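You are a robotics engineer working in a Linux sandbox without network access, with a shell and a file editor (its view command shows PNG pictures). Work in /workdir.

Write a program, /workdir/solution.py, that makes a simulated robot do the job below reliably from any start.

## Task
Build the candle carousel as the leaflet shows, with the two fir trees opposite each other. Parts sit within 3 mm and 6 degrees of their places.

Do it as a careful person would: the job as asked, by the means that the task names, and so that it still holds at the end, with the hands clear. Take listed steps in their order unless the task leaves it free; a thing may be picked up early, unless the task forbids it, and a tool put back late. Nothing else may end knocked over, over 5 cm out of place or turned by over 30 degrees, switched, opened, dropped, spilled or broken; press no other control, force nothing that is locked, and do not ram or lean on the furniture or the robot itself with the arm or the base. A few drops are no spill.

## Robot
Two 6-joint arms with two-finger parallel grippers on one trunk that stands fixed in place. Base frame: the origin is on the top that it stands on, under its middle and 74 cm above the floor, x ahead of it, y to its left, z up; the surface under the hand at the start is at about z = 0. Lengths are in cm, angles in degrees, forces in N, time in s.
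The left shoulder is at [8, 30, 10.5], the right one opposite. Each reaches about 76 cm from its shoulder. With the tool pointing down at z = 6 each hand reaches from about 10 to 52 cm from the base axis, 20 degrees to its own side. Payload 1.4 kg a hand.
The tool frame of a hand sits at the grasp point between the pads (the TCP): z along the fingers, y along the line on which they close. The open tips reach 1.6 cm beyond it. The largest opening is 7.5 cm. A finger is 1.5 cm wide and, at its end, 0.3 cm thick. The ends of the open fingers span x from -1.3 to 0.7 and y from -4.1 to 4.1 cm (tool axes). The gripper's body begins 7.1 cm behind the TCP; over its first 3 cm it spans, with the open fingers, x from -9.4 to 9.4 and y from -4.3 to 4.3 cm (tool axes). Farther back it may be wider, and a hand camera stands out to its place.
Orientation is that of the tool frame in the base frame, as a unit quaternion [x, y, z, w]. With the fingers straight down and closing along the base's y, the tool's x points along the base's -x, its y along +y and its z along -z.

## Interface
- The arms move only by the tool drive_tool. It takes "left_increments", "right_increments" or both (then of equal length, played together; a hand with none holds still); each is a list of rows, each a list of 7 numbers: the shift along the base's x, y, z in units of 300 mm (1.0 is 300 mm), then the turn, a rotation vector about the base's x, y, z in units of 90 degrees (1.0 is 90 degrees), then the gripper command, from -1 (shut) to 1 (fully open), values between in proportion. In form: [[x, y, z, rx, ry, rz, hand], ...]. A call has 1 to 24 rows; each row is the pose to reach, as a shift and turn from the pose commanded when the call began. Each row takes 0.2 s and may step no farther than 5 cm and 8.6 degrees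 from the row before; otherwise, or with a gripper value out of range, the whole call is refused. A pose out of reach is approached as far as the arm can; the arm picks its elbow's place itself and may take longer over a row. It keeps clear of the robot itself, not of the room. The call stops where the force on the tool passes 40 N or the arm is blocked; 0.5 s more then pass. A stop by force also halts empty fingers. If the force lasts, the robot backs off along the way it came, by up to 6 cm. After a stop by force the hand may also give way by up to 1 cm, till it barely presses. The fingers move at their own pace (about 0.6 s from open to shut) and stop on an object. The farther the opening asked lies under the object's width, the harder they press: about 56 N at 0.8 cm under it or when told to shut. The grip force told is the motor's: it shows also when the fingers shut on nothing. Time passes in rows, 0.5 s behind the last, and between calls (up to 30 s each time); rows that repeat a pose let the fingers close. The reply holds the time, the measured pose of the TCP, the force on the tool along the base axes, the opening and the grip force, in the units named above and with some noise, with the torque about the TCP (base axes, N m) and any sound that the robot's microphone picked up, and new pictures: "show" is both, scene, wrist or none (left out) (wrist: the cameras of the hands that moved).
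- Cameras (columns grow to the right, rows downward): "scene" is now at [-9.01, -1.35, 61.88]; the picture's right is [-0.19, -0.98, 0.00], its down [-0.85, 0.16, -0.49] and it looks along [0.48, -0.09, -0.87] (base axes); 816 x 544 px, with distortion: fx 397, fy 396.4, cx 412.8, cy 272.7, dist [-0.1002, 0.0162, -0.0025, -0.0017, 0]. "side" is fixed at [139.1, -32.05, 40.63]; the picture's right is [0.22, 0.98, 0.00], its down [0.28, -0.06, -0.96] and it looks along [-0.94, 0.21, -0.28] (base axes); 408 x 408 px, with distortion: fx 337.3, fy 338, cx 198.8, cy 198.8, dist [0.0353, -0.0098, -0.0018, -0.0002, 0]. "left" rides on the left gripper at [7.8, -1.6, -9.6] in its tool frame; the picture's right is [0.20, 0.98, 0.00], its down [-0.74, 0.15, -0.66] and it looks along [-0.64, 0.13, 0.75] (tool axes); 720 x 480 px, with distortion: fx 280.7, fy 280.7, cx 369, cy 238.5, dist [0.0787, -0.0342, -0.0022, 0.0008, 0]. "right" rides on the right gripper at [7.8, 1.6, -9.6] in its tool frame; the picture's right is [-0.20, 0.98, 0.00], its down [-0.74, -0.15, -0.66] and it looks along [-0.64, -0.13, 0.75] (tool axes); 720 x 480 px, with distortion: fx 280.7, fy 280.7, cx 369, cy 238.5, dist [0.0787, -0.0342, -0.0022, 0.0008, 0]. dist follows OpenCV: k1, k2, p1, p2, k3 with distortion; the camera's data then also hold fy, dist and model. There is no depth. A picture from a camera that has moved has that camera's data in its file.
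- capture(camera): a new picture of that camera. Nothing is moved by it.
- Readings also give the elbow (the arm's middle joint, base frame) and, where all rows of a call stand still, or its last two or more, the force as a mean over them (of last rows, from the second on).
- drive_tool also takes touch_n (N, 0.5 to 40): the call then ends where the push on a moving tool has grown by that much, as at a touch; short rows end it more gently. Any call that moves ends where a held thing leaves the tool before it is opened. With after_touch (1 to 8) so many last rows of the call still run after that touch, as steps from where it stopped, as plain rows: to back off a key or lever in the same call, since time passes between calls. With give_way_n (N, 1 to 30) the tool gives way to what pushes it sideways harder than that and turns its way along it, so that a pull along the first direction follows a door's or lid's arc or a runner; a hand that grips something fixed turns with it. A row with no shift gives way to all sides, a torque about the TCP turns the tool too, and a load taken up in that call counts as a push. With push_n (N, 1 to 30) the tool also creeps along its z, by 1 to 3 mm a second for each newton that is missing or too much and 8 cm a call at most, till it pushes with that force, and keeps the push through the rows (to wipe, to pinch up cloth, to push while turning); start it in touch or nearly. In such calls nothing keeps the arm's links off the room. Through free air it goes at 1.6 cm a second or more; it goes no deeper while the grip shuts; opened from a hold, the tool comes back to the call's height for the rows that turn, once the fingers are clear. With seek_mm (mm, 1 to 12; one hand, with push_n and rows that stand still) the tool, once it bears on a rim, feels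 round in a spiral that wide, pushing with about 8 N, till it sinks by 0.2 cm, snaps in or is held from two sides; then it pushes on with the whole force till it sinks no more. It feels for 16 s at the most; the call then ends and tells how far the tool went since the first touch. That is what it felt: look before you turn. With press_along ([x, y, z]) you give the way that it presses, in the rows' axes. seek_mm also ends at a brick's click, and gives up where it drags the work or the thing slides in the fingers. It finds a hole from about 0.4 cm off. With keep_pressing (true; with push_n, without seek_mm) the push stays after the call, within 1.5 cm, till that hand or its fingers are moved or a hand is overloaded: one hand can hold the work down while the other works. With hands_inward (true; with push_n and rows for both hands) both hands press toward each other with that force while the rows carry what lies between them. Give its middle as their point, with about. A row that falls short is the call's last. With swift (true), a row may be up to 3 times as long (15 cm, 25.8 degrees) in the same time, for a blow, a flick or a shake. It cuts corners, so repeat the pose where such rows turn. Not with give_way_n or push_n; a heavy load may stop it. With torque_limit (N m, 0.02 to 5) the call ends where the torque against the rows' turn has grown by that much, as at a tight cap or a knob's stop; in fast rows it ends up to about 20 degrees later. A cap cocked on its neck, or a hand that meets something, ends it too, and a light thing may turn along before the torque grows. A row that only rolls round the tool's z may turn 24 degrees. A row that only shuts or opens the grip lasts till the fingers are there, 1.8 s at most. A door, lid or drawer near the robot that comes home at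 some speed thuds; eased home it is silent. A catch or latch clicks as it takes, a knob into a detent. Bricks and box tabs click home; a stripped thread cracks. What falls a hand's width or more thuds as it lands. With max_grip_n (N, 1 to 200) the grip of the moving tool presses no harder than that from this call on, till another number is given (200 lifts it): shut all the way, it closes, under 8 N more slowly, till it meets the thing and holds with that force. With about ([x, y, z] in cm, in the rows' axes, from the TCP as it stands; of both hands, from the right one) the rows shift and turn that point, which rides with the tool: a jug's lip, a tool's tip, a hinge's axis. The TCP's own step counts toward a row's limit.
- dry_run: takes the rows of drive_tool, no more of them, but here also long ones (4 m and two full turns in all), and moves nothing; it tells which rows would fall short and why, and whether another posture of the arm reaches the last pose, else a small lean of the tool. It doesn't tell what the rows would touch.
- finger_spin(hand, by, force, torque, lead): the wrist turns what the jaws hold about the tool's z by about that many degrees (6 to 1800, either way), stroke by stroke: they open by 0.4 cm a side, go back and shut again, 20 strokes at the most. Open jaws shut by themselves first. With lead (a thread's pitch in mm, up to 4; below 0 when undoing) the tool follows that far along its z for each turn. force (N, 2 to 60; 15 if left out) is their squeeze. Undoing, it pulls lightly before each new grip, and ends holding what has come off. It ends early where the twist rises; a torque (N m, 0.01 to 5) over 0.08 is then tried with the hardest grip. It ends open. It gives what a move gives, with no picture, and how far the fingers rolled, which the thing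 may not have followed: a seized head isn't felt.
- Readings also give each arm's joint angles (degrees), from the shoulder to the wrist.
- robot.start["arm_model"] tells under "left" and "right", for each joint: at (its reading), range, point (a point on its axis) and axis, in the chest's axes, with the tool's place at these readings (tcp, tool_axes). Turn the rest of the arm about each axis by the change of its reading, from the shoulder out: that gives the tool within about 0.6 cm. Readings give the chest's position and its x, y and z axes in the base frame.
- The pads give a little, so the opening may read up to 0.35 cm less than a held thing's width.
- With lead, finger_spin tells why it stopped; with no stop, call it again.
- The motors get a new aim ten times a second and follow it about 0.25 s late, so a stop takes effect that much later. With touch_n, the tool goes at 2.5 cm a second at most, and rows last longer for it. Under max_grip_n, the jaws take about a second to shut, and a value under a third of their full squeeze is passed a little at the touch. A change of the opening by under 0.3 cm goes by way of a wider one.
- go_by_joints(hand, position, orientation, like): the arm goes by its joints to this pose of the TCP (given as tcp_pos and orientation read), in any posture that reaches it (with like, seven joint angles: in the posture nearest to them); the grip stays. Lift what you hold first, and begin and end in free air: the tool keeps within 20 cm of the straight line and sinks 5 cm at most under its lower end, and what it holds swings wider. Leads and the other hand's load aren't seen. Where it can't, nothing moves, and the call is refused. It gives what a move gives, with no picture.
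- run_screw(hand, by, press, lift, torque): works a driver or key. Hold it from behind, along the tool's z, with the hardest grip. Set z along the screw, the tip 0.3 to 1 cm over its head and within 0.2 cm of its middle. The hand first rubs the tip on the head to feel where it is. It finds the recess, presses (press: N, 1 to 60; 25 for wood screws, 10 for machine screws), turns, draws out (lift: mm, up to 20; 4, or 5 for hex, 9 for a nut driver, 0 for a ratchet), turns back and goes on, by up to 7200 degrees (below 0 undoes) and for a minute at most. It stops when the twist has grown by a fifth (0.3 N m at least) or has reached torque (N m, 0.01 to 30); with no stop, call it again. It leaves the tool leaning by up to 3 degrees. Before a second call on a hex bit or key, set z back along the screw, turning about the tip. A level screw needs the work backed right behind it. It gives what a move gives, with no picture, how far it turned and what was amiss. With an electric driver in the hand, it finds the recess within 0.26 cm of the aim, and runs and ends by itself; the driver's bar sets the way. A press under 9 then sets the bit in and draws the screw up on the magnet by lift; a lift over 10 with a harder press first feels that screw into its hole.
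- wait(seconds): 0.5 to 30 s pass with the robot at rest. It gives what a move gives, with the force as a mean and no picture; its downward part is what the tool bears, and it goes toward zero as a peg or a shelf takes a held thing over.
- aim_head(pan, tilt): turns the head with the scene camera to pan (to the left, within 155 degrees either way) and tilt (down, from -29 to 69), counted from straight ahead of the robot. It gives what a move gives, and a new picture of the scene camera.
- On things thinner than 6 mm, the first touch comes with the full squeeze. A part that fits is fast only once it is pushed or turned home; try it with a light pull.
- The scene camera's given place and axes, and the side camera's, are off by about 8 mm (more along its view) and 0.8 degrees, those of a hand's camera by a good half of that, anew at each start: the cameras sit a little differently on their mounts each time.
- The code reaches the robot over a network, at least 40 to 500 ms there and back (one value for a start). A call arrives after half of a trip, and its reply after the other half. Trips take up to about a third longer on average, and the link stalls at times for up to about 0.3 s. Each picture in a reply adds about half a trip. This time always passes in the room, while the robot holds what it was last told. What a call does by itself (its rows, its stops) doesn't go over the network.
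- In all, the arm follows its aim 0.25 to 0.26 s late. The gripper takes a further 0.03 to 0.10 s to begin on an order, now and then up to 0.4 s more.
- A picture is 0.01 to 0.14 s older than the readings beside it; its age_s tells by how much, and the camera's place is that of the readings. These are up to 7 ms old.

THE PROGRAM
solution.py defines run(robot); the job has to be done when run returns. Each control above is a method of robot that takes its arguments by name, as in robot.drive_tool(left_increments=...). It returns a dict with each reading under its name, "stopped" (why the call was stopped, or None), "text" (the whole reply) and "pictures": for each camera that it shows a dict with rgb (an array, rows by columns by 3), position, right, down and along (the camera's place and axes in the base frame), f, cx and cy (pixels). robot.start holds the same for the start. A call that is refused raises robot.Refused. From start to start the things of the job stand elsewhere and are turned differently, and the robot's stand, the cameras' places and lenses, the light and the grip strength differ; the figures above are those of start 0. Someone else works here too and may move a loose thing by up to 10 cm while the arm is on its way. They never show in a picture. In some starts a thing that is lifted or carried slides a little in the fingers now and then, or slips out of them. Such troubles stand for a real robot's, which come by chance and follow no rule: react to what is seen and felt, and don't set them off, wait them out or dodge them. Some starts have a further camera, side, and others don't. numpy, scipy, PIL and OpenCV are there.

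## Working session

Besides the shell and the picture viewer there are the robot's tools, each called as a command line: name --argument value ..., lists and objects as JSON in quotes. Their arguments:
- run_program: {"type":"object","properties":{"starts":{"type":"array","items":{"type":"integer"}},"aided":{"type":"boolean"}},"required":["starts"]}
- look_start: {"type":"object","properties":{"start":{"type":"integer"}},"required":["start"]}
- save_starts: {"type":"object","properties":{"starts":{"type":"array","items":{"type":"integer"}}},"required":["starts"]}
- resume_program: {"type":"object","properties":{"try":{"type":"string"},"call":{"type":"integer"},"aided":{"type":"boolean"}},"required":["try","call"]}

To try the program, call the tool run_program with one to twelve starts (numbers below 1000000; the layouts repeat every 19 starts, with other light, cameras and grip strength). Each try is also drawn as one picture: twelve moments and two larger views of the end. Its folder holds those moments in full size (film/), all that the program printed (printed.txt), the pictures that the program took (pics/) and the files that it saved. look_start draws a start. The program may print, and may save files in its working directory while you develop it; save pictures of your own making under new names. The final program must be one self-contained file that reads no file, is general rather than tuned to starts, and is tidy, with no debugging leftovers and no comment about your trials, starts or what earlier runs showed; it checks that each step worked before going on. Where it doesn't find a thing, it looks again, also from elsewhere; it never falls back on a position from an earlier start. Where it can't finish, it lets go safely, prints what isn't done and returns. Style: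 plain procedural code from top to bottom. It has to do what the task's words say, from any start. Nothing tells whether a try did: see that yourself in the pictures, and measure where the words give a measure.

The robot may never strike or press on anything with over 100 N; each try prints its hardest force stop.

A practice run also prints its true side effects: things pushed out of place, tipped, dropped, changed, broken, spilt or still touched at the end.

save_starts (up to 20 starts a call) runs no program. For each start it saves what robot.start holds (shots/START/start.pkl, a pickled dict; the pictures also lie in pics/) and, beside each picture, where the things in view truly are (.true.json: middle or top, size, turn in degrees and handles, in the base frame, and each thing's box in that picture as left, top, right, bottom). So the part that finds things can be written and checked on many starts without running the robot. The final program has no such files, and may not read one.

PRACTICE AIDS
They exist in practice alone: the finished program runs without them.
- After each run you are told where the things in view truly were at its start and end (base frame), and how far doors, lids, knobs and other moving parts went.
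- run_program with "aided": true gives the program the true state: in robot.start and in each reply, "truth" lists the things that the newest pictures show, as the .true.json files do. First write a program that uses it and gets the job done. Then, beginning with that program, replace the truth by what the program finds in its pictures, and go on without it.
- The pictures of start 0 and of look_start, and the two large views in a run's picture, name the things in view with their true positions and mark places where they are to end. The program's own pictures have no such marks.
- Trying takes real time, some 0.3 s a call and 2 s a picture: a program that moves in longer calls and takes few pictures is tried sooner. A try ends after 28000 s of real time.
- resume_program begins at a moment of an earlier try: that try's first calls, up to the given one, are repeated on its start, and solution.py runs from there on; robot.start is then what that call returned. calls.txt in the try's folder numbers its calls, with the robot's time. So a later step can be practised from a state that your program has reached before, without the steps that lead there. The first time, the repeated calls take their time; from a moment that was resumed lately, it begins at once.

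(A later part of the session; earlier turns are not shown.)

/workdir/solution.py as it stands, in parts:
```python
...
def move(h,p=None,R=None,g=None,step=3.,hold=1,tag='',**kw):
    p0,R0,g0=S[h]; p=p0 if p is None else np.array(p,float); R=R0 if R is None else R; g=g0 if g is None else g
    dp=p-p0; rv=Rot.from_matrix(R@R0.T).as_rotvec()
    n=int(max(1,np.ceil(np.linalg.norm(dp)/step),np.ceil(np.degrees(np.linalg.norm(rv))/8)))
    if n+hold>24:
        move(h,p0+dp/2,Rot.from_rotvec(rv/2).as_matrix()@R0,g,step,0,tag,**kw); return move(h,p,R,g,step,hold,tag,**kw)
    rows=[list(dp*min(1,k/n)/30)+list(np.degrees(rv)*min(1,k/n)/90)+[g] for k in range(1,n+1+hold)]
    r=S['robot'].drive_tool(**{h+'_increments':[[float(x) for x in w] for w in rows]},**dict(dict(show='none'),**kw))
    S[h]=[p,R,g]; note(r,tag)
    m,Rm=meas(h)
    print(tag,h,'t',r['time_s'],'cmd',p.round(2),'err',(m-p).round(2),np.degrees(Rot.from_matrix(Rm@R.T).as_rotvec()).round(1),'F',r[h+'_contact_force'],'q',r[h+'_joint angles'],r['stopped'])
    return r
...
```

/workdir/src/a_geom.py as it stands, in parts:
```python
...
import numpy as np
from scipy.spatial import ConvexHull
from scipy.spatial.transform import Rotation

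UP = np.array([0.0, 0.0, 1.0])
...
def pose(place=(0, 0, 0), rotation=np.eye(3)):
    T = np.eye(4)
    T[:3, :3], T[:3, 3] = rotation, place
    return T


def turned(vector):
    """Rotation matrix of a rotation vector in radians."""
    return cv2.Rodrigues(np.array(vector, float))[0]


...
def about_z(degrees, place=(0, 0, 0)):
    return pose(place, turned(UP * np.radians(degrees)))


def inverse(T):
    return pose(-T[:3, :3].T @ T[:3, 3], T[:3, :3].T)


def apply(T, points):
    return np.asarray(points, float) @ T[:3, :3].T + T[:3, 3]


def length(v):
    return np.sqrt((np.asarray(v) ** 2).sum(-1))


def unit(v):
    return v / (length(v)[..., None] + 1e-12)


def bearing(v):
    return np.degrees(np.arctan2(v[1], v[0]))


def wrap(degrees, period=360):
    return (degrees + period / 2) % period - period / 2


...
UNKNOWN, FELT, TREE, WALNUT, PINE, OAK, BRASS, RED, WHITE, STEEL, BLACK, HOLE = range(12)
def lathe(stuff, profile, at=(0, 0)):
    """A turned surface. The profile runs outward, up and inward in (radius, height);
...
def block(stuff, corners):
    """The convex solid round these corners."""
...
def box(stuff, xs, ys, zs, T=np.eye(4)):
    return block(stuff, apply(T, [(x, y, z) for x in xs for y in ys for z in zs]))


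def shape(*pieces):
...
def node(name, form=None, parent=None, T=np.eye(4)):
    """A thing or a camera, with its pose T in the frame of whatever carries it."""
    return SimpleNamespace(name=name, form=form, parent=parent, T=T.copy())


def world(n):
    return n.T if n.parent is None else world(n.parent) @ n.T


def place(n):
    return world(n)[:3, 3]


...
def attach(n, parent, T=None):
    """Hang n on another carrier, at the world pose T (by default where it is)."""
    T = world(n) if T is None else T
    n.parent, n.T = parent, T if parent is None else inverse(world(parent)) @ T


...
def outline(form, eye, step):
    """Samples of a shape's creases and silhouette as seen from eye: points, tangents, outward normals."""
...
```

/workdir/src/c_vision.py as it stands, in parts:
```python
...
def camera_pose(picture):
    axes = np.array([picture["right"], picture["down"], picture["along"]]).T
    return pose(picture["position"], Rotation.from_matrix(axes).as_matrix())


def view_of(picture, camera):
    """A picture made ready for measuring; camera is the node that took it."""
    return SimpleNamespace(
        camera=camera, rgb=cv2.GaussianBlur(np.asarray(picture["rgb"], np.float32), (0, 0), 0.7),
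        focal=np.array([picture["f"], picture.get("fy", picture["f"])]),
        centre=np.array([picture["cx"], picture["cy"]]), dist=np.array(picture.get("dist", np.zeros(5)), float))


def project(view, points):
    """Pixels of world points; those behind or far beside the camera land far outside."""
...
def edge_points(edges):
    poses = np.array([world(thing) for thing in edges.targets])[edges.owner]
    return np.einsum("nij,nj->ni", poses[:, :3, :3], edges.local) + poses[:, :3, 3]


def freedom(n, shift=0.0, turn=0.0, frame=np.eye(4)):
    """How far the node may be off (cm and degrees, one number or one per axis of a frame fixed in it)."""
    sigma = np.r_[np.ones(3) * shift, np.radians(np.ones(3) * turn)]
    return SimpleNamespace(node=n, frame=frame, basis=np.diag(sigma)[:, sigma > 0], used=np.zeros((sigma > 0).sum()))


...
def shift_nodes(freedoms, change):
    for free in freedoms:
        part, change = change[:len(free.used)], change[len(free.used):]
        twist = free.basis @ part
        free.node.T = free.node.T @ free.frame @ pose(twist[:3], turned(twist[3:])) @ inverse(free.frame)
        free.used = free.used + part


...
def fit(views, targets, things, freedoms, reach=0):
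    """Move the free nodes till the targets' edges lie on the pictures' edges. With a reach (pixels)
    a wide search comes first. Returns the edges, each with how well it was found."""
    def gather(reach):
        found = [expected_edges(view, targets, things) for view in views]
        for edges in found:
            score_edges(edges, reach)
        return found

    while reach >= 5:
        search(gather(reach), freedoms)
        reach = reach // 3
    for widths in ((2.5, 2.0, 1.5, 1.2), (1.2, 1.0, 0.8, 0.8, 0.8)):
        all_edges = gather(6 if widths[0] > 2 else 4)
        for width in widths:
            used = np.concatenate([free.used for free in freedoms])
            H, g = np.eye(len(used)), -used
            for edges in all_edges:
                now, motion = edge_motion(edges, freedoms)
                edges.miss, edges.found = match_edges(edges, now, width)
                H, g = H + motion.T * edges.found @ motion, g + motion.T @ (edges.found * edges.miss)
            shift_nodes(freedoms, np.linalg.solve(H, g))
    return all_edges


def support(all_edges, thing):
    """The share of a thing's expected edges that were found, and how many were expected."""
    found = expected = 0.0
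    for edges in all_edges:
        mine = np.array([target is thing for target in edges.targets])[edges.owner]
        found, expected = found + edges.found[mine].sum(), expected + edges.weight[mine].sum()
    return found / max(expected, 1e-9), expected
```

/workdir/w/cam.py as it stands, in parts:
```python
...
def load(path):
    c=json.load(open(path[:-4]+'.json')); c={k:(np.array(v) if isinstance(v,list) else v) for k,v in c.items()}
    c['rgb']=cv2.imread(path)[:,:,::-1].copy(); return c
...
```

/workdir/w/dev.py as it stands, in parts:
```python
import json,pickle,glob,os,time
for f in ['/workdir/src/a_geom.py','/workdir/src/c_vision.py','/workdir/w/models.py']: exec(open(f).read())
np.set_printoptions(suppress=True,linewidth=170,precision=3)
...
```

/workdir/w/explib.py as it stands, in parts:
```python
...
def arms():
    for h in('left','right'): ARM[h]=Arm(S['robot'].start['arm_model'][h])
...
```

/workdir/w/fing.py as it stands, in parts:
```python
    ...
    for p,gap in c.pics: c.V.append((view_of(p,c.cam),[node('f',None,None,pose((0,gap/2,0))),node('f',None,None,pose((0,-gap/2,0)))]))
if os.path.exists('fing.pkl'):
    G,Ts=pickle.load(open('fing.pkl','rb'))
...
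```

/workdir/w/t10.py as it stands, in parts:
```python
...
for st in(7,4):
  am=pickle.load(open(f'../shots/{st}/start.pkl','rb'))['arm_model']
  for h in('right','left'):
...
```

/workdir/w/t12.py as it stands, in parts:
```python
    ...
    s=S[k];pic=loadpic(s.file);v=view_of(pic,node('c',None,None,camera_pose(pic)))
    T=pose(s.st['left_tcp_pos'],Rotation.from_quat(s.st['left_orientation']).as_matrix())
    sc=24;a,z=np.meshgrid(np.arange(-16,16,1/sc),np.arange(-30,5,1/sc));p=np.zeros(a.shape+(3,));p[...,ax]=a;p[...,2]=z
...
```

View /workdir/w/a.png

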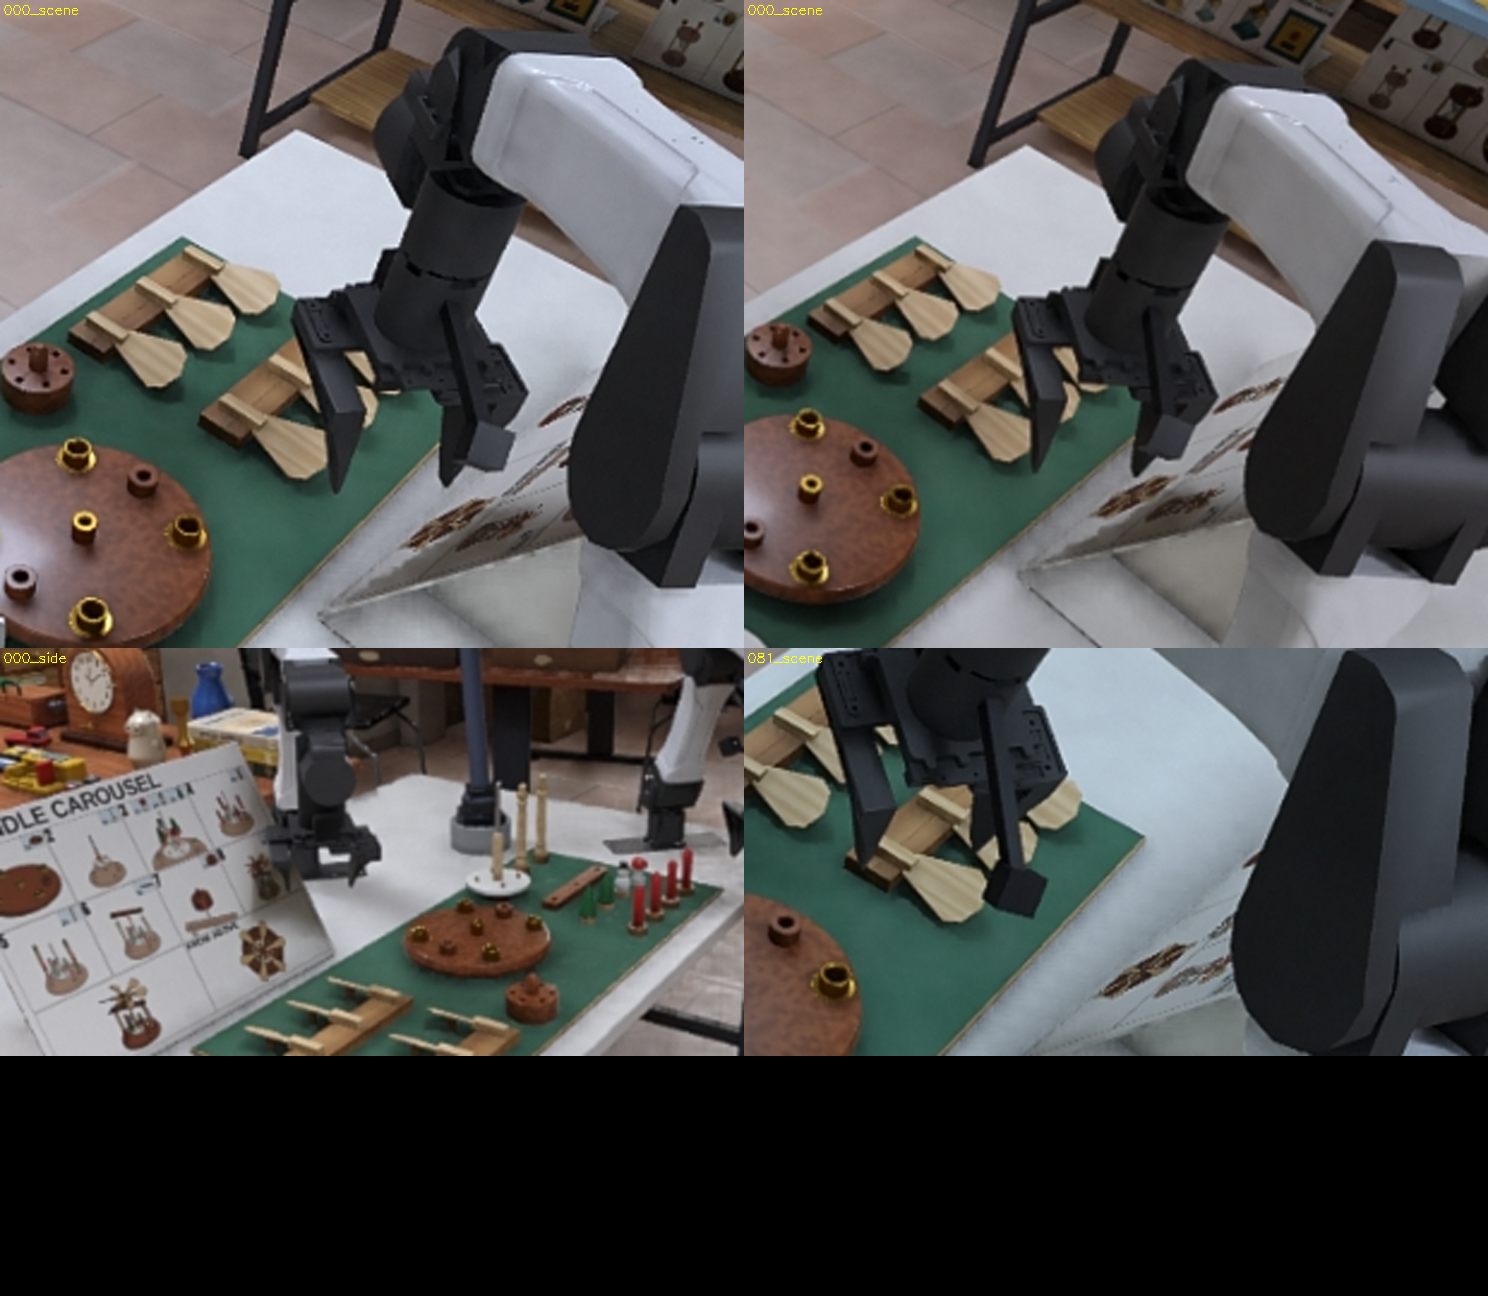

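```bash
cd /workdir && cat > src/b_parts.py <<'E'


# ---------------------------------------------------------------- the parts, each with its origin under its middle

def circle(radius, bearings):
    return [(radius * np.cos(a), radius * np.sin(a)) for a in np.radians(bearings)]


def dome(radius, height, middle, start=-90, count=7):
    return [(round(radius * np.cos(a), 3), middle + height * np.sin(a)) for a in np.radians(np.linspace(start, 90, count))]


MAT_TOP = 0.7
BASE_TOP = 2.38
CUPS = circle(7.58, [45, 135, 225, 315])
SOCKETS = circle(6.79, [0, 180])
DISC_TOP = 2.48
PEGS = circle(3.1, [45, 135, 225, 315])
HUB_TOP = 2.54
PILLAR_HALF = [(0, 0), (0.49, 0), (0.49, 1.2), (0.9, 1.2), (0.9, 1.79), (0.66, 2.27), (0.87, 2.79), (0.69, 3.33)]
BLADE = [(3.18, 0.92), (7.89, 2.32), (9.12, 1.7), (9.71, 0), (9.12, -1.7), (7.89, -2.32), (3.18, -0.92)]

FORMS = dict(
    mat=shape(box(FELT, (-37.74, 37.74), (-16.28, 16.28), (-0.1, 0)), box(OAK, (-37.74, 37.74), (-16.28, 16.28), (-MAT_TOP, -0.1))),
    base=shape(
        lathe(WALNUT, [(0, 0.69), (9.44, 0.69), (9.6, 0.96), (9.6, 1.62), (9.36, BASE_TOP), (0, BASE_TOP)]),
        lathe(BRASS, [(0.87, BASE_TOP), (0.87, 4.09), (0.5, 4.09), (0.33, 3.89, HOLE), (0.33, 2.5), (0, 2.5)]),
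        *[lathe(BRASS, [(1.48, 2.56), (1.02, 2.56), (1.02, 3.83), (0.93, 3.83), (0.72, 3.66, HOLE), (0.72, 2.5), (0, 2.5)], at) for at in CUPS],
        *[lathe(WALNUT, [(1.13, BASE_TOP), (1.13, 3.75), (0.52, 3.75, HOLE), (0.52, 2.5), (0, 2.5)], at) for at in SOCKETS]),
    turntable=shape(
        lathe(STEEL, [(0, 0), (0.31, 0), (0.31, 1.99, WHITE), (4.7, 1.99), (4.7, DISC_TOP), (0.75, DISC_TOP, PINE),
                      (0.75, 9.14), (0.31, 9.73, STEEL), (0.31, 17.1), (0, 17.1)]),
        *[lathe(PINE, [(0.28, DISC_TOP), (0.28, 3.2), (0, 3.2)], at) for at in PEGS]),
    tree=shape(lathe(PINE, [(0, 0), (1.08, 0), (1.08, 1.09, TREE), (1.22, 1.09), (0.72, 2.57), (1.01, 2.57),
                            (0.47, 3.92), (0.79, 3.92), (0, 5.6)])),
    snowman=shape(lathe(PINE, [(0, 0), (1.08, 0), (1.08, 1.09), (0.3, 1.09)]),
                  lathe(WHITE, dome(1.19, 1.46, 1.84)), lathe(WHITE, dome(0.87, 0.94, 3.51)),
                  lathe(BLACK, [(0, 4.27), (0.85, 4.27), (0.85, 4.39), (0.56, 4.39), (0.56, 5.3), (0, 5.3)])),
    toadstool=shape(lathe(WHITE, [(0, 0), (1.09, 0), (1.09, 0.94), (0.75, 1.49), (0.75, 2.75), (1.28, 2.75)]),
                    lathe(RED, dome(1.28, 1.45, 2.75, 0, 5))),
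    candle=shape(lathe(RED, [(0, 0), (0.7, 0), (0.7, 6.36), (0.1, 7.07), (0, 7.07)])),
    pillar=shape(lathe(PINE, PILLAR_HALF + [(0.76, 6.95)] + [(r, 13.9 - z) for r, z in PILLAR_HALF[::-1]])),
    crossbar=shape(box(WALNUT, (-8.4, 8.4), (-1.2, 1.2), (0, 1.2)),
                   *[lathe(HOLE, [(r, 1.205), (0, 1.205)], (x, 0)) for x, r in ((-6.8, 0.53), (0, 0.35), (6.8, 0.53))]),
    hub=shape(lathe(WALNUT, [(0, 0), (3.1, 0), (3.1, HUB_TOP), (0.79, HUB_TOP), (0.79, 4.31), (0.37, 4.9), (0, 4.9)]),
              *[box(HOLE, (1.94, 2.56), (-0.31, 0.31), (2, HUB_TOP + 0.005), about_z(a)) for a in range(0, 360, 60)]),
    vane=shape(box(PINE, (-0.47, 3.69), (-0.58, 0.58), (0.94, 2.07)), box(PINE, (-0.28, 0.28), (-0.28, 0.28), (0, 0.94)),
               block(PINE, apply(pose((0, 0, 1.55), turned([np.radians(28.8), 0, 0])),
                                 [(x, y, z) for x, y in BLADE for z in (-0.03, 0.03)]))),
    stand=shape(lathe(OAK, [(2.35, 0), (2.35, 1.5), (0, 1.5)])),
    candle_ring=shape(lathe(OAK, [(1.29, 0), (1.29, 1.15), (0.81, 1.15), (0.81, 0.01)])),
    pillar_ring=shape(lathe(OAK, [(1.29, 0), (1.29, 1.35), (0.6, 1.35)])),
    rack=shape(box(OAK, (-1.12, 2.97), (-9.02, 9.02), (0, 1.38))),
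)
FORMS["mat"].coarse = 50


# ---------------------------------------------------------------- the gripper, in the tool frame

# Sections through a finger: height z, its far and near edge in x, its thickness.
FINGER = [(1.6, -0.63, 0.59, 0.25), (-1.2, -2.76, 0.59, 0.76), (-3.6, -4.6, 0.59, 1.76), (-4.8, -9.4, 0.59, 2.4), (-6.4, -9.4, 0.59, 2.4)]


def finger_form(side):
    """A finger whose pad lies in the plane y = 0. Only the edges near its tip are there to be matched."""
    sections = [np.array([(far, 0, z), (near, 0, z), (near, side * thick, z), (far, side * thick, z)]) for z, far, near, thick in FINGER]
    form = shape(*[block(BLACK, np.r_[a, b]) for a, b in zip(sections, sections[1:])])
    outward = unit(np.array([(-1.0, -side, 0), (1, -side, 0), (1, side, 0), (-1, side, 0)]))
    tip = sections[0]
    form.lines = np.array([np.r_[sections[i][k], sections[i + 1][k], outward[k]] for i in (0, 1) for k in range(4) if i == 0 or k == 2]
                          + [np.r_[tip[k - 1], tip[k], UP] for k in range(4)])
    return form


PALM = shape(box(BLACK, (-9.4, 0.6), (-4.6, 4.6), (-8.6, -5.4)), lathe(BLACK, [(0, -28), (3.2, -28), (3.2, -8.6), (0, -8.6)], (-4.5, 0)))


def row_of_balls(a, b, radius):
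    ends = np.array([[*a, np.ravel(radius)[0]], [*b, np.ravel(radius)[-1]]], float)
    return np.linspace(*ends, 2 + int(length(ends[1, :3] - ends[0, :3]) / max(ends[:, 3].mean(), 0.4)))


def finger_balls():
    """Balls (x, y, z, radius) along the rim of a finger with its pad at y = 0."""
    rows = []
    for (z0, far0, near0, thick0), (z1, far1, near1, thick1) in zip(FINGER, FINGER[1:]):
        r0, r1 = thick0 / 2, thick1 / 2
        for x0, x1 in ((far0 + r0, far1 + r1), (near0 - r0, near1 - r1), ((far0 + near0) / 2, (far1 + near1) / 2)):
            rows.append(row_of_balls((x0, r0, z0 - r0), (x1, r1, z1 - r1), (r0, r1)))
    return np.vstack(rows)


FINGER_BALLS = finger_balls()
PALM_BALLS = np.vstack([row_of_balls((x, -3.4, -7.5), (x, 3.4, -7.5), 1.3) for x in (-8.3, -5.8, -3.2, -0.7)]
                       + [row_of_balls((-4.5, 0, -10), (-4.5, 0, -18), 3.1)])
E
cat >> src/a_geom.py <<'E'


def distance_to(thing, points):
    """How far the points lie outside a thing, whose holes count as filled."""
    form, p = thing.form, apply(inverse(world(thing)), points)
    x, y, r0, z0, r1, z1 = form.bands[:, :6].T
    beside = np.hypot(p[:, :1] - x, p[:, 1:2] - y) - np.maximum(r0, r1)
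    beyond = np.maximum(np.minimum(z0, z1) - p[:, 2:], p[:, 2:] - np.maximum(z0, z1))
    apart = [np.where((beside > 0) & (beyond > 0), np.hypot(beside, beyond), np.maximum(beside, beyond))]
    apart += [(p @ planes[:, :3].T + planes[:, 3]).max(1, keepdims=True) for planes, _ in form.blocks]
    return np.hstack(apart).min(1)
E
cat > src/d_arm.py <<'E'


# ---------------------------------------------------------------- an arm and its errors

JOINTS = [0, 1, 3, 4, 5, 6]
OPEN = 7.5

# What may be amiss: joint zeros (degrees), sag under load (degrees per N m), the arm's stand (cm), the tool (cm, degrees).
ERROR_SIZES = np.array([2.0] * 6 + [0.4] * 4 + [0.8, 0.8, 0.3] + [0.12] * 3 + [0.4] * 3)
LEFT_OVER = np.r_[[0.08] * 3, np.radians([0.15] * 3)]


class Trouble(Exception):
    """A step that did not work."""


def read_pose(reply, side):
    return pose(reply[side + "_tcp_pos"], Rotation.from_quat(reply[side + "_orientation"]).as_matrix())


def make_arm(start, side):
    model, chest = start["arm_model"][side], pose(start["chest position"], np.array(start["chest axes"]).T)
    read = read_pose(start, side)
    arm = SimpleNamespace(
        side=side, zero=np.array(model["at"])[JOINTS], limits=np.array(model["range"])[JOINTS],
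        points=apply(chest, np.array(model["point"])[JOINTS]), axes=unit(np.array(model["axis"])[JOINTS]) @ chest[:3, :3].T,
        tool=chest @ pose(model["tcp"], Rotation.from_matrix(np.array(model["tool_axes"]).T).as_matrix()),
        errors=np.zeros(len(ERROR_SIZES)), doubt=np.eye(len(ERROR_SIZES)), sightings=[], last_miss=np.zeros(6),
        command=read, lag=np.zeros(6), opening=OPEN, load=None, hand=node(side + " hand", PALM, None, read))
    arm.camera = node(side + " camera", None, arm.hand, inverse(read) @ camera_pose(start["pictures"][side]))
    arm.fingers = [node(side + " finger", finger_form(sign), arm.hand) for sign in (1, -1)]
    arm.q = arm.home = arm.seen_at = arm.zero
    return arm


def twist_between(A, B):
    """The shift and the turn (base axes) that take pose A to pose B."""
    return np.r_[B[:3, 3] - A[:3, 3], cv2.Rodrigues(B[:3, :3] @ A[:3, :3].T)[0].ravel()]


def twisted(T, twist):
    return pose(T[:3, 3] + twist[:3], turned(twist[3:]) @ T[:3, :3])


def chain(arm, q):
    """For these joint angles: the tool's pose, a point on each joint's axis, and the axes."""
    T, points, axes = np.eye(4), [], []
    for point, axis, angle in zip(arm.points, arm.axes, np.radians(q - arm.zero)):
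        points.append(T[:3, :3] @ point + T[:3, 3])
        axes.append(T[:3, :3] @ axis)
        R = turned(axis * angle)
        T = T @ pose(point - R @ point, R)
    return T @ arm.tool, np.array(points), np.array(axes)


def jacobian(T, points, axes):
    return np.radians(np.c_[np.cross(axes, T[:3, 3] - points), axes].T)


def weight_torques(arm, q):
    """Roughly the torque (N m) that the arm's own weight puts on its four middle joints."""
    T, points, axes = chain(arm, q)
    centres = np.array([points[1:3].mean(0), points[2:4].mean(0), points[4], points[5], T[:3, 3] - 10 * T[:3, 2]])
    levers = np.einsum("jkx,jx->jk", np.cross(centres - points[1:5, None], -UP), axes[1:5])
    return np.triu(np.ones((4, 5))) * levers @ [1.3, 1.0, 0.45, 0.4, 0.7] * 0.0981


def modelled_pose(arm, q, torques):
    """Where the tool is by the errors learnt so far, and how that changes with each of them."""
    e = arm.errors * ERROR_SIZES
    T, points, axes = chain(arm, q + e[:6] + np.r_[0, e[6:10] * torques, 0])
    J, R = jacobian(T, points, axes), T[:3, :3]
    T = pose(e[10:13]) @ T @ pose(e[13:16], turned(np.radians(e[16:])))
    return T, np.c_[J, J[:, 1:5] * torques, np.eye(6)[:, :3], np.kron(np.diag([1, np.radians(1)]), R)] * ERROR_SIZES


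def nearness(arm, q):
    return np.exp(-0.5 * (length(q - arm.seen_at) / 25) ** 2)


def true_pose(arm, q):
    """The best guess of the tool's pose; near the posture of the last look, that look counts in full."""
    return twisted(modelled_pose(arm, q, weight_torques(arm, q))[0], arm.last_miss * nearness(arm, q))


def learn_errors(arm, measuring_doubt):
    """Take the hand's node, just set by a picture, as a sighting and fit the arm's errors to all sightings."""
    arm.sightings.append((arm.q, weight_torques(arm, arm.q), arm.hand.T.copy(),
                          np.linalg.inv(measuring_doubt + np.diag(LEFT_OVER ** 2))))
    for _ in range(2):
        H, g = np.eye(len(arm.errors)), -arm.errors
        for q, torques, seen, weight in arm.sightings:
            T, X = modelled_pose(arm, q, torques)
            miss = twist_between(T, seen)
            weight = weight / (1 + (miss @ weight @ miss) / 30 * (len(arm.sightings) > 4))
            H, g = H + X.T @ weight @ X, g + X.T @ weight @ miss
        arm.doubt = np.linalg.inv(H)
        arm.errors = arm.errors + arm.doubt @ g
    arm.seen_at = arm.q
    arm.last_miss = twist_between(modelled_pose(arm, arm.q, weight_torques(arm, arm.q))[0], arm.hand.T)


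def hand_freedom(arm, slack=1.0):
    """How far the hand may be from where it is thought to be."""
    X = modelled_pose(arm, arm.q, weight_torques(arm, arm.q))[1]
    local = np.kron(np.eye(2), arm.hand.T[:3, :3].T)
    free = freedom(arm.hand, 1, 1)
    free.basis = slack * np.linalg.cholesky(local @ (X @ arm.doubt @ X.T + np.diag(2 * LEFT_OVER) ** 2) @ local.T)
    return free


def solve_joints(arm, T, q, truly=True):
    """Joint angles near q that bring the tool to T (truly, or as it is read), or None if there are none."""
    scale = np.array([1, 1, 1, 20, 20, 20])
    low, high = (arm.limits + truly * np.array([2, -2])).T
    for _ in range(40):
        links = chain(arm, q)
        miss = twist_between(true_pose(arm, q) if truly else links[0], T) * scale
        if length(miss) < 0.003:
            return q
        J = jacobian(*links) * scale[:, None]
        step = J.T @ np.linalg.solve(J @ J.T + 1e-4 * np.eye(6), miss)
        q, before = np.clip(q + step * min(1, 20 / np.abs(step).max()), low, high), q
        if length(q - before) < 1e-3:
            break
    return None


def joints_for(arm, T):
    """The arm's everyday posture for the true tool pose T, or None."""
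    q = arm.home.copy()
    q[0] += wrap(bearing(T[:3, 3] - arm.points[0]) - bearing(arm.tool[:3, 3] - arm.points[0])) * arm.axes[0, 2]
    q[3] -= 30
    return solve_joints(arm, T, q)


def tool_pose(at, heading, pitch):
    """Fingers down and closing across the heading, then raised toward it by pitch."""
    return about_z(heading, at) @ pose(rotation=turned([0, -np.radians(pitch), 0]) @ np.diag([-1.0, 1, -1]))


def take_reading(job, reply):
    job.reply = reply
    for arm in job.arms:
        rough = np.array(reply[arm.side + "_joint angles"])[JOINTS]
        exact = solve_joints(arm, read_pose(reply, arm.side), rough, truly=False)
        arm.q = rough if exact is None else exact
        arm.gap = reply[arm.side + "_finger_gap"]
        arm.hand.T = true_pose(arm, arm.q)
        for finger, sign in zip(arm.fingers, (1, -1)):
            finger.T = pose((0, sign * arm.gap / 2, 0))


# ---------------------------------------------------------------- keeping clear

def moved_balls(T, balls):
    return np.c_[apply(T, balls[:, :3]), balls[:, 3]]


def hand_balls(arm, gap, load=None):
    """Balls that stand for the gripper, its camera and a load (form and pose), in the tool frame."""
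    lens = arm.camera.T[:3, 3] * [0, 1, 0] + [8.5, 0, -10.45]
    finger = FINGER_BALLS + [0, gap / 2, 0, 0]
    parts = [finger, finger * [1, -1, 1, 1], PALM_BALLS, row_of_balls((-2, 0, -11.5), lens, 0.8), [[*lens, 1.6]]]
    if load:
        points = apply(load[1], outline(load[0], np.array([100.0, 100, 5]), 0.9)[0])
        parts.append(np.c_[points, np.zeros(len(points))])
    return np.vstack(parts)


def arm_balls(arm, q, in_hand):
    """Balls round the whole arm in the posture q."""
    e = arm.errors * ERROR_SIZES
    _, points, axes = chain(arm, q + e[:6])
    _, shoulder, elbow, wrist, yoke, _ = points + e[10:13]
    forearm = elbow + 6 * unit(np.cross(wrist - elbow, axes[2]))
    motor = yoke + axes[4] * np.sign((yoke - wrist) @ axes[4]) * 4
    return np.vstack([moved_balls(true_pose(arm, q), in_hand), row_of_balls(shoulder, elbow, 3.6), row_of_balls(elbow, forearm, 4.2),
                      row_of_balls(forearm, wrist, 3.5), [[*motor, 4.2]]])


def held(arm):
    return arm.load and (arm.load.form, arm.load.T)


def obstacles(job, arm, but=()):
    """The things that this arm has to keep clear of, and the balls of the other arm."""
    other = job.arms[arm is job.arms[0]]
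    things = [t for t in job.things + job.fixtures if t not in but and not any(t is a.load for a in job.arms)]
    return things, arm_balls(other, other.q, hand_balls(other, other.gap, held(other)))


def clearance(balls, around):
    """The least distance of the balls from the table and the obstacles; 3 cm stands for plenty."""
    things, others = around
    least = min(3.0, (balls[:, 2] - balls[:, 3]).min())
    for thing in things:
        p = apply(inverse(world(thing)), balls[:, :3])
        close = length(p - np.clip(p, thing.form.low, thing.form.high)) - balls[:, 3] < max(least, 0)
        if close.any():
            least = min(least, (distance_to(thing, balls[close, :3]) - balls[close, 3]).min())
    return min(least, (cdist(balls[:, :3], others[:, :3]) - balls[:, 3:] - others[:, 3]).min() - 1.5)


def joint_line(corners, step):
    return [corners[0]] + [q for a, b in zip(corners, corners[1:])
                           for q in np.linspace(a, b, 1 + int(np.ceil(np.abs(b - a).max() / step)))[1:]]


def plan_path(job, arm, goal, gap):
    """Corners of a way through the joints to the goal: straight, or else raised or bent aside."""
    around, in_hand, start = obstacles(job, arm), hand_balls(arm, max(gap, arm.gap), held(arm)), arm.q
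    room = lambda q: clearance(arm_balls(arm, q, in_hand), around)
    ends = [(start, room(start) - 0.15), (goal, room(goal) - 0.15)]
    margin = 1.5 if len(arm.sightings) > 3 else 2.9
    rise, rng = np.array([0, -1.0, 0, 0, 0, 0]), np.random.default_rng(0)
    ways = [[start + a * rise, goal + b * rise] for a in (0, 4, 8, 14, 22) for b in (0, 4, 8, 14, 22)]
    ways += [[start + rng.uniform(0, 20) * rise, (start + goal) / 2 + rng.normal(size=6) * [12, 20, 20, 15, 10, 10] + 10 * rise,
              goal + rng.uniform(0, 20) * rise] for _ in range(150)]
    for way in sorted(ways, key=lambda way: length(np.diff([start, *way, goal], axis=0)).sum()):
        line = joint_line([start, *way, goal], 1.5)
        if all(((q > arm.limits[:, 0]) & (q < arm.limits[:, 1])).all() for q in way) and all(
                room(q) >= min([margin] + [gap + 0.08 * length(q - end) for end, gap in ends]) for q in line[4::8] + line[1:-1]):
            return [start, *way, goal]
    raise Trouble(f"no clear way for the {arm.side} arm")


# ---------------------------------------------------------------- moving

def play(job, arm, poses, **options):
    """Send the tool through these poses, given as they are read. Tells why it stopped short, if it did."""
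    for first in range(0, len(poses), 24):
        part = poses[first:first + 24]
        grip = 2 * arm.opening / OPEN - 1
        rows = [[*map(float, twist_between(arm.command, T) / np.repeat([30, np.pi / 2], 3)), float(grip)] for T in part]
        reply = job.robot.drive_tool(**{arm.side + "_increments": rows}, show="none", **options)
        take_reading(job, reply)
        arm.command = part[-1]
        if reply["stopped"] or "out of reach" in reply["text"]:
            arm.command, arm.lag = read_pose(reply, arm.side), np.zeros(6)
            return reply["stopped"] or "out of reach"
    return None


def pose_line(A, B, step):
    twist = twist_between(A, B)
    count = int(np.ceil(max(length(twist[:3]) / step, length(twist[3:]) / np.radians(min(7, 4 * step)), 1e-9)))
    return [twisted(A, twist * k / count) for k in range(1, count + 1)]


def travel(job, arm, T, opening=None):
    """Take the hand to the true pose T by a clear way."""
    goal = joints_for(arm, T)
    if goal is None:
        raise Trouble(f"out of the {arm.side} arm's reach")
    arm.opening = arm.opening if opening is None else opening
    poses = []
    for q in joint_line(plan_path(job, arm, goal, arm.opening), 2.5)[1:]:
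        poses += pose_line((poses or [arm.command])[-1], chain(arm, q)[0], 3.5)
    arm.lag = np.zeros(6)
    stop = play(job, arm, poses + poses[-1:])
    if stop:
        raise Trouble(f"the {arm.side} arm was stopped: {stop}")


def aim_for(arm, T):
    """The pose that will be read when the tool is truly at T."""
    q = solve_joints(arm, T, arm.q)
    if q is None:
        raise Trouble(f"out of the {arm.side} arm's reach")
    return chain(arm, q)[0]


def slide(job, arm, T, step=0.8, **options):
    """Move the hand in a straight line to the true pose T, allowing for how far it has been trailing."""
    poses = pose_line(arm.command, twisted(aim_for(arm, T), arm.lag), step)
    return play(job, arm, poses + poses[-1:], **options)


def settle(job, arm, T, within=0.04, step=0.8, tries=4):
    """Bring the hand to T through free air, and correct till its readings say that it is there."""
    for _ in range(tries):
        stop = slide(job, arm, T, step)
        if stop:
            raise Trouble(f"the {arm.side} arm was stopped: {stop}")
        miss = twist_between(arm.hand.T, T)
        if length(miss[:3]) < within and length(miss[3:]) < 0.15 * within:
            break
        arm.lag = np.clip(arm.lag + 0.8 * miss, -np.repeat([0.8, 0.04], 3), np.repeat([0.8, 0.04], 3))


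def set_fingers(job, arm, opening, **options):
    arm.opening = opening
    play(job, arm, [arm.command] * 3, **options)
E
python3 - <<'E'
s=open('/workdir/src/a_geom.py').read()
s=s.replace("from scipy.spatial import ConvexHull\n","from scipy.spatial import ConvexHull\nfrom scipy.spatial.distance import cdist\n")
open('/workdir/src/a_geom.py','w').write(s)
s=open('/workdir/src/c_vision.py').read()
s=s.replace('''            shift_nodes(freedoms, np.linalg.solve(H, g))
    return all_edges''','''            shift_nodes(freedoms, np.linalg.solve(H, g))
    # Neighbouring edge points share their errors, so together they tell less than their number suggests.
    doubt = np.linalg.inv(np.eye(len(H)) + (H - np.eye(len(H))) / 4)
    for free in freedoms:
        count = len(free.used)
        free.doubt, doubt = doubt[:count, :count], doubt[count:, count:]
    return all_edges''')
open('/workdir/src/c_vision.py','w').write(s)
E
grep -n "out of reach" -r runs/00[345]*/calls.txt | head -3; head -c 600 runs/005_start7/calls.txt; python3 - <<'E'
import pickle
L=pickle.load(open('/workdir/runs/006_start1/log.pkl','rb'))
print(L[3]['text'][:1200]); print(L[3].keys()); print([ (l['tag'],'truth' in l) for l in L])
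print(L[4].get('truth',[None])[:2])
E
```

```text
1 1.6 s drive_tool
2 3.5 s drive_tool
3 3.6 s capture
4 4.8 s drive_tool
5 4.8 s capture
6 6.4 s drive_tool
7 6.5 s capture
8 8.7 s drive_tool
9 8.7 s capture
10 11.8 s drive_tool
11 11.8 s capture
12 13.0 s drive_tool
13 13.1 s capture
14 14.9 s drive_tool
15 14.9 s capture
16 16.3 s drive_tool
17 16.4 s capture
18 17.9 s drive_tool
19 18.0 s capture
20 19.4 s drive_tool
21 19.5 s capture
22 21.1 s drive_tool
23 21.1 s capture
24 23.5 s drive_tool
25 26.7 s drive_tool
26 26.7 s capture
27 27.9 s drive_tool
28 28.0 s capture
29 29.2 s drive_tool
30 29.2 s capture
31 30.6 s drive_tool
32 30.7 staken
dict_keys(['stopped', 'text', 'taken', 'truth', 'tag', 'cam'])
[('start', True), ('', True), ('grip', True), ('snap left ', True), ('snap right ', True), ('grip', True), ('snap left ', True), ('snap right ', True), ('grip', True), ('snap left ', True), ('snap right ', True), ('grip', True), ('snap left ', True), ('snap right ', True)]
[{'name': 'carousel base', 'centre': [41.0, -9.9, 2.8], 'size': [19.2, 19.2, 4.1], 'yaw': 135.0, 'tilt': 0, 'foot_top_z': [0.7, 4.8]}, {'name': 'carousel turntable', 'centre': [23.3, -2.8, 9.3], 'size': [9.4, 9.4, 17.1], 'yaw': 135.0, 'tilt': 0, 'foot_top_z': [0.7, 17.8]}]
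```

```bash
cd /workdir && cat > src/e_look.py <<'E'


# ---------------------------------------------------------------- looking

def hand_view(job, arm):
    return view_of(job.robot.capture(camera=arm.side)["pictures"][arm.side], arm.camera)


def solids(job):
    """Everything that may hide something in a picture."""
    return job.things + [part for arm in job.arms for part in [arm.hand] + arm.fingers]


def find_camera(arm, view):
    """Find where the hand's camera sits, from the fingers in its picture."""
    edges = fit([view], arm.fingers, arm.fingers + [arm.hand], [freedom(arm.camera, 0.45, 0.35)], reach=36)
    return min(support(edges, finger)[0] for finger in arm.fingers) > 0.5


def pixel_reach(view, free, distance=20):
    """How many pixels a freedom may shift what a view shows at about this distance."""
    sizes = length(free.basis)
    return 3 * view.focal[0] * np.hypot(sizes[:3].max() / distance, sizes[3:].max())


def look(job, arms, freedoms=(), views=None, reach=0):
    """Take pictures with these hands, and fit the hands' poses and the freedoms to them."""
    views = views or [hand_view(job, arm) for arm in arms]
    hands = [hand_freedom(arm) for arm in arms]
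    targets = [t for t in job.things if t.form is FORMS["mat"] or min(length(place(t) - place(v.camera)) for v in views) < 45]
    reach = max([reach] + [pixel_reach(view, free) for view, free in zip(views, hands)])
    edges = fit(views, targets, solids(job), hands + list(freedoms), reach=int(min(reach, 60)))
    for arm, free, seen in zip(arms, hands, edges):
        if seen.found.sum() > max(60, 0.3 * seen.weight.sum()):
            basis = np.kron(np.eye(2), arm.hand.T[:3, :3]) @ free.basis
            learn_errors(arm, basis @ free.doubt @ basis.T)
        arm.hand.T = true_pose(arm, arm.q)
    return edges
E
cat > w/dev2.py <<'E'
import json,pickle,glob,os,time,sys
for f in sorted(glob.glob('/workdir/src/*.py')): exec(compile(open(f).read(),f,'exec'))
exec(open('/workdir/w/util.py').read())
E
cat > w/util.py <<'E'
import json,pickle,glob,os,time,sys
np.set_printoptions(suppress=True,linewidth=170,precision=2)
def loadpic(path):
    c=json.load(open(path[:-4]+'.json')); c['rgb']=cv2.imread(path)[:,:,::-1].copy(); return c
def draw(view,all_edges,path=None,sc=2,box=None,flip=False):
    a=cv2.resize((255*(np.clip(view.rgb[:,:,::-1],0,255)/255)**.8).astype(np.uint8),None,fx=sc,fy=sc,interpolation=cv2.INTER_CUBIC)
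    for e in all_edges:
        if e.view is not view or not len(e.owner): continue
        px=(project(view,edge_points(e))+.5)*sc-.5; f=getattr(e,'found',e.weight)/e.weight
        for p,w in zip(px,f): cv2.circle(a,tuple(np.rint(p*8).astype(int)),6,(0,255,255) if w>.4 else (255,0,255),-1,cv2.LINE_AA,3)
    if box: a=a[box[1]*sc:box[3]*sc,box[0]*sc:box[2]*sc]
    if flip: a=a[::-1,::-1]
    if path: cv2.imwrite(path,a)
    return a
def tile(ims,cols,path):
    H=max(a.shape[0] for a in ims);W=max(a.shape[1] for a in ims)
    o=np.zeros(((len(ims)+cols-1)//cols*H,cols*W,3),np.uint8)
    for i,a in enumerate(ims): o[i//cols*H:i//cols*H+a.shape[0],i%cols*W:i%cols*W+a.shape[1]]=a
    cv2.imwrite(path,o)
def true_layout():
    N=[];add=lambda n,x,y,z=.7,a=135:N.append(node(n,FORMS[n],None,about_z(a,(x,y,z))))
    add('mat',43.1,-7.75);add('base',41,-9.9);add('turntable',23.3,-2.8);add('stand',23.3,-2.8)
    add('tree',35.4,7.1);add('tree',31.5,11);add('snowman',27.6,14.8);add('toadstool',23.7,18.7)
    for x,y in[(40.7,12.4),(36.8,16.3),(32.9,20.2),(29,24)]: add('candle',x,y);add('candle_ring',x,y)
    for x,y in[(15.6,2.8),(11.3,7.1)]: add('pillar',x,y,.9);add('pillar_ring',x,y)
    add('crossbar',24.4,8.8);add('hub',59.04,-7.4)
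    for cx,cy in((70.75,-17.6),(60.52,-27.87)):
        for k in(-1,0,1): add('vane',cx+4.95*k,cy-4.95*k,1.1,-135)
        add('rack',cx,cy,.7,-135)
    return N
def dev_job(robot,start=None):
    start=start or robot.start
    job=SimpleNamespace(robot=robot,things=true_layout(),fixtures=[node('post',shape(lathe(BLACK,[(0,0),(6,0),(6,12),(3,12),(3,70),(0,70)])))],arms=[make_arm(start,s) for s in('left','right')])
    take_reading(job,start);return job
def named(job,n): return [t for t in job.things if t.name==n]
E
cd w; export OMP_NUM_THREADS=1; cat > t13.py <<'E'
exec(open('dev2.py').read())
G,Ts=pickle.load(open('fing.pkl','rb'));k=0
for st in (0,1,2,3,5,6):
    s=pickle.load(open(f'../shots/{st}/start.pkl','rb'));job=dev_job(None,s)
    for arm in job.arms:
        t=time.time();ok=find_camera(arm,view_of(s['pictures'][arm.side],arm.camera));print(st,arm.side,ok,twist_between(Ts[k][0],arm.camera.T)*np.repeat([1,57.3],3),round(time.time()-t,2));k+=1
t=time.time();arm=job.arms[0];q=joints_for(arm,tool_pose((38,-7,12),-49,45));print(q,time.time()-t)
t=time.time();print(plan_path(job,arm,q,3),time.time()-t)
E
python3 t13.py
```

```text
0 left True [ 0.02  0.01  0.01 -0.03 -0.08  0.12] 0.04
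0 right True [ 0.04  0.08  0.03  0.21 -0.31  0.22] 0.04
1 left True [ 0.02  0.04 -0.02  0.07 -0.03  0.2 ] 0.04
1 right True [-0.01  0.11  0.04  0.25 -0.13  0.36] 0.04
2 left True [ 0.04 -0.06 -0.03 -0.11 -0.13 -0.17] 0.04
2 right True [ 0.04  0.09  0.01  0.12 -0.21  0.41] 0.04
3 left True [ 0.02 -0.02  0.01 -0.08 -0.16 -0.03] 0.04
3 right True [ 0.01  0.14 -0.    0.26 -0.06  0.49] 0.04
5 left True [ 0.05 -0.   -0.02 -0.01 -0.2   0.05] 0.04
5 right True [ 0.02  0.05  0.    0.1  -0.11  0.13] 0.04
6 left True [ 0.04  0.04 -0.02  0.06 -0.1   0.19] 0.04
6 right True [ 0.    0.06  0.01  0.13 -0.11  0.18] 0.04
[49.19 17.77 94.08 23.15 90.13  0.13] 0.002351999282836914
[array([ 0.39, 25.13, 77.35, 78.31, 89.77,  0.37]), array([ 0.39, 17.13, 77.35, 78.31, 89.77,  0.37]), array([49.19, 17.77, 94.08, 23.15, 90.13,  0.13]), array([49.19, 17.77, 94.08, 23.15, 90.13,  0.13])] 0.08562517166137695
```

```bash
cd /workdir && cat > w/harness.py <<'E'

exec(open('/workdir/w/util.py').read())
LOGF=open('log.txt','a');DEV=SimpleNamespace(calls=0,looks=0,truth=None,last=None)
def log(*a): print(f'[{DEV.calls}]',*a,file=LOGF,flush=True)
class Spy:
    def __init__(s,r): s._r=r;s.start=r.start;s.Refused=r.Refused
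    def __getattr__(s,n):
        f=getattr(s._r,n)
        def g(**k):
            r=f(**k);DEV.calls+=1;DEV.last=r
            if r.get('truth'): DEV.truth=r['truth']
            if r.get('stopped'): log('STOPPED',n,r['stopped'])
            return r
        return g
def truth_of(name):
    return [(t['centre'],t['yaw'],t['tilt'],t['foot_top_z']) for t in DEV.truth or [] if name in t['name']]
def deg(t): return t*np.repeat([1,57.3],3)
_look=look
def look(job,arms,*a,tag='',**k):
    before=[x.hand.T.copy() for x in arms];E=_look(job,arms,*a,**k)
    for x,B,e in zip(arms,before,E):
        draw(e.view,E,f'v{DEV.calls:03d}{x.side[0]}.jpg',box=(0,0,720,360),flip=True)
        log('look',tag,x.side,'found',int(e.found.sum()),'of',int(e.weight.sum()),'moved',deg(twist_between(B,x.hand.T)),'rest',deg(x.last_miss))
    return E
def state(job,arm,T,tag=''):
    r=job.reply;log(tag,arm.side,'miss',deg(twist_between(T,arm.hand.T)),'F',r[arm.side+'_contact_force'],r.get(arm.side+'_mean force',''),'gap',arm.gap,r[arm.side+'_grasp_force'])
def checkpoint(job,name):
    r=job.robot;job.robot=None;rep=job.reply;job.reply=None;pickle.dump((job,DEV.calls),open(f'ck_{name}.pkl','wb'));job.robot=r;job.reply=rep;log('CHECKPOINT',name)
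def restore(robot,path):
    job,DEV.calls=pickle.load(open('/workdir/runs/'+path,'rb'));job.robot=robot
    for t in job.things: t.form=FORMS.get(t.name,t.form)
    if 'left_tcp_pos' in robot.start: take_reading(job,robot.start)
    return job
def warm_up(job):
    L,R=job.arms
    for arm in job.arms: log('camera',find_camera(arm,view_of(job.robot.start['pictures'][arm.side],arm.camera)))
    for arm,poses in((R,[((36,-20,15),22,20),((33,-16,14),45,45),((44,-18,13),10,35)]),(L,[((40,14,15),-35,25),((30,10,17),-50,45),((26,18,14),-35,20)])):
        for p in poses: travel(job,arm,tool_pose(*p));look(job,[arm],tag='warm')
E
cat > w/x1.py <<'E'
def run(robot):
    robot=Spy(robot);job=dev_job(robot);L,R=job.arms;warm_up(job)
    tt,=named(job,'turntable');base,=named(job,'base');st,=named(job,'stand')
    travel(job,L,tool_pose((33,3,13),-52,45));look(job,[L])
    G=tool_pose(place(tt)+[0,0,8.0],55,55)
    back=lambda T,d,u=0:pose(-d*unit(T[:3,2]*[1,1,0])+u*UP)@T
    travel(job,R,back(G,4,.5),4.0);look(job,[R],[freedom(tt,(.2,.2,0),(0,0,5))],tag='pre')
    G=tool_pose(place(tt)+[0,0,8.0],55,55)
    settle(job,R,G);look(job,[R],[freedom(tt,(.2,.2,0),(0,0,5))],tag='at');G=tool_pose(place(tt)+[0,0,8.0],55,55);settle(job,R,G);state(job,R,G,'at')
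    set_fingers(job,R,0,max_grip_n=30);state(job,R,G,'shut');attach(tt,R.hand);R.load=tt;log(tt.T[:3,3],truth_of('turntable'))
    for h in(.5,1.5,3.5):
        T=pose(UP*h)@G;slide(job,R,T);state(job,R,T,'lift')
    T0=tt.T.copy();look(job,[R],[freedom(tt,.2,2,pose((0,0,8)))],tag='held');log(deg(twist_between(T0,tt.T)),truth_of('turntable'))
    def over(h):
        W=world(tt);up=turned(np.cross(W[:3,2],UP));now=R.hand.T
        yaw=30-bearing(now[:3,2])
        return pose(apply(world(base),(0,0,4.09+h)),about_z(yaw)[:3,:3]@up@W[:3,:3])@inverse(tt.T)
    travel(job,R,over(3));travel(job,L,tool_pose((35,-1,9.5),-52,48))
    for h in(3,.6,.3):
        settle(job,R,over(h));state(job,R,over(h),'over');T0=tt.T.copy()
        look(job,[R,L],[freedom(tt,.15,1.5,pose((0,0,8)))],tag='over');log(deg(twist_between(T0,tt.T)),'est',apply(world(tt),(0,0,8.55)),truth_of('turntable'))
    settle(job,R,over(.3));checkpoint(job,'a')
    for h in(0,-.3,-.6,-.9,-1.2,-1.5,-1.8,-2.1,-2.4):
        T=over(h);slide(job,R,T);state(job,R,T,f'down {h}')
    look(job,[R,L],[freedom(tt,.15,1.5,pose((0,0,8)))],tag='in');log('est',apply(world(tt),(0,0,8.55)),truth_of('turntable'),truth_of('base'))
    T=R.hand.T.copy();slide(job,R,T);set_fingers(job,R,4);R.load=None;attach(tt,base);slide(job,R,back(T,4,1))
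    look(job,[R,L],[freedom(tt,.15,1.5,pose((0,0,8)))],tag='out');log('est',tt.T,truth_of('turntable'),truth_of('base'))
E
cat > mk <<'E'
#!/bin/bash
cd /workdir; cat src/*.py w/harness.py "$@" > solution.py
E
chmod +x mk; ./mk w/x1.py
```

```text
(no output)
```

run_program --starts '[1]' --aided true

```text
start 1: the program ran to its end; ended at 99 s after 71 calls; force stops 0; side effects: none; picture: runs/008_start1/film.png
truly, at the start (base frame, cm): carousel base middle [41.0, -9.9, 2.8], turned 135.0 degrees; carousel turntable middle [23.3, -2.8, 9.3], turned 135.0 degrees; wooden fir tree middle [35.4, 7.1, 3.5], turned 135.0 degrees; wooden snowman middle [27.6, 14.8, 3.4], turned 135.0 degrees; wooden fir tree middle [31.5, 11.0, 3.5], turned 135.0 degrees; wooden toadstool middle [23.7, 18.7, 2.8], turned 135.0 degrees; red candle middle [40.7, 12.4, 4.2], turned 135.0 degrees; red candle middle [36.8, 16.3, 4.2], turned 135.0 degrees; red candle middle [32.9, 20.2, 4.2], turned 135.0 degrees; red candle middle [29.0, 24.0, 4.2], turned 135.0 degrees; carousel pillar middle [15.6, 2.8, 7.9], turned 135.0 degrees; carousel pillar middle [11.3, 7.1, 7.9], turned 135.0 degrees; carousel crossbar middle [24.4, 8.8, 1.3], turned 135.0 degrees; carousel hub middle [59.0, -7.4, 3.2], turned 135.0 degrees; carousel vane middle [72.5, -25.8, 2.5], turned -135.0 degrees; carousel vane middle [67.5, -20.9, 2.5], turned -135.0 degrees
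truly, at the end (base frame, cm): carousel base middle [41.0, -9.9, 2.8], turned 135.0 degrees; carousel turntable middle [41.0, -9.9, 11.7], turned 106.0 degrees; wooden fir tree middle [35.4, 7.1, 3.5], turned 135.0 degrees; wooden snowman middle [27.6, 14.8, 3.4], turned 135.0 degrees; wooden fir tree middle [31.5, 11.0, 3.5], turned 135.0 degrees; wooden toadstool middle [23.7, 18.7, 2.8], turned 135.0 degrees; red candle middle [40.7, 12.4, 4.2], turned 135.0 degrees; red candle middle [36.8, 16.3, 4.2], turned 135.0 degrees; red candle middle [32.9, 20.2, 4.2], turned 135.0 degrees; red candle middle [29.0, 24.0, 4.2], turned 135.0 degrees; carousel pillar middle [15.6, 2.8, 7.9], turned 135.0 degrees; carousel pillar middle [11.3, 7.1, 7.9], turned 135.0 degrees; carousel crossbar middle [24.4, 8.8, 1.3], turned 135.0 degrees; carousel hub middle [59.0, -7.4, 3.2], turned 135.0 degrees; carousel vane middle [72.5, -25.8, 2.5], turned -135.0 degrees; carousel vane middle [67.5, -20.9, 2.5], turned -135.0 degrees
```

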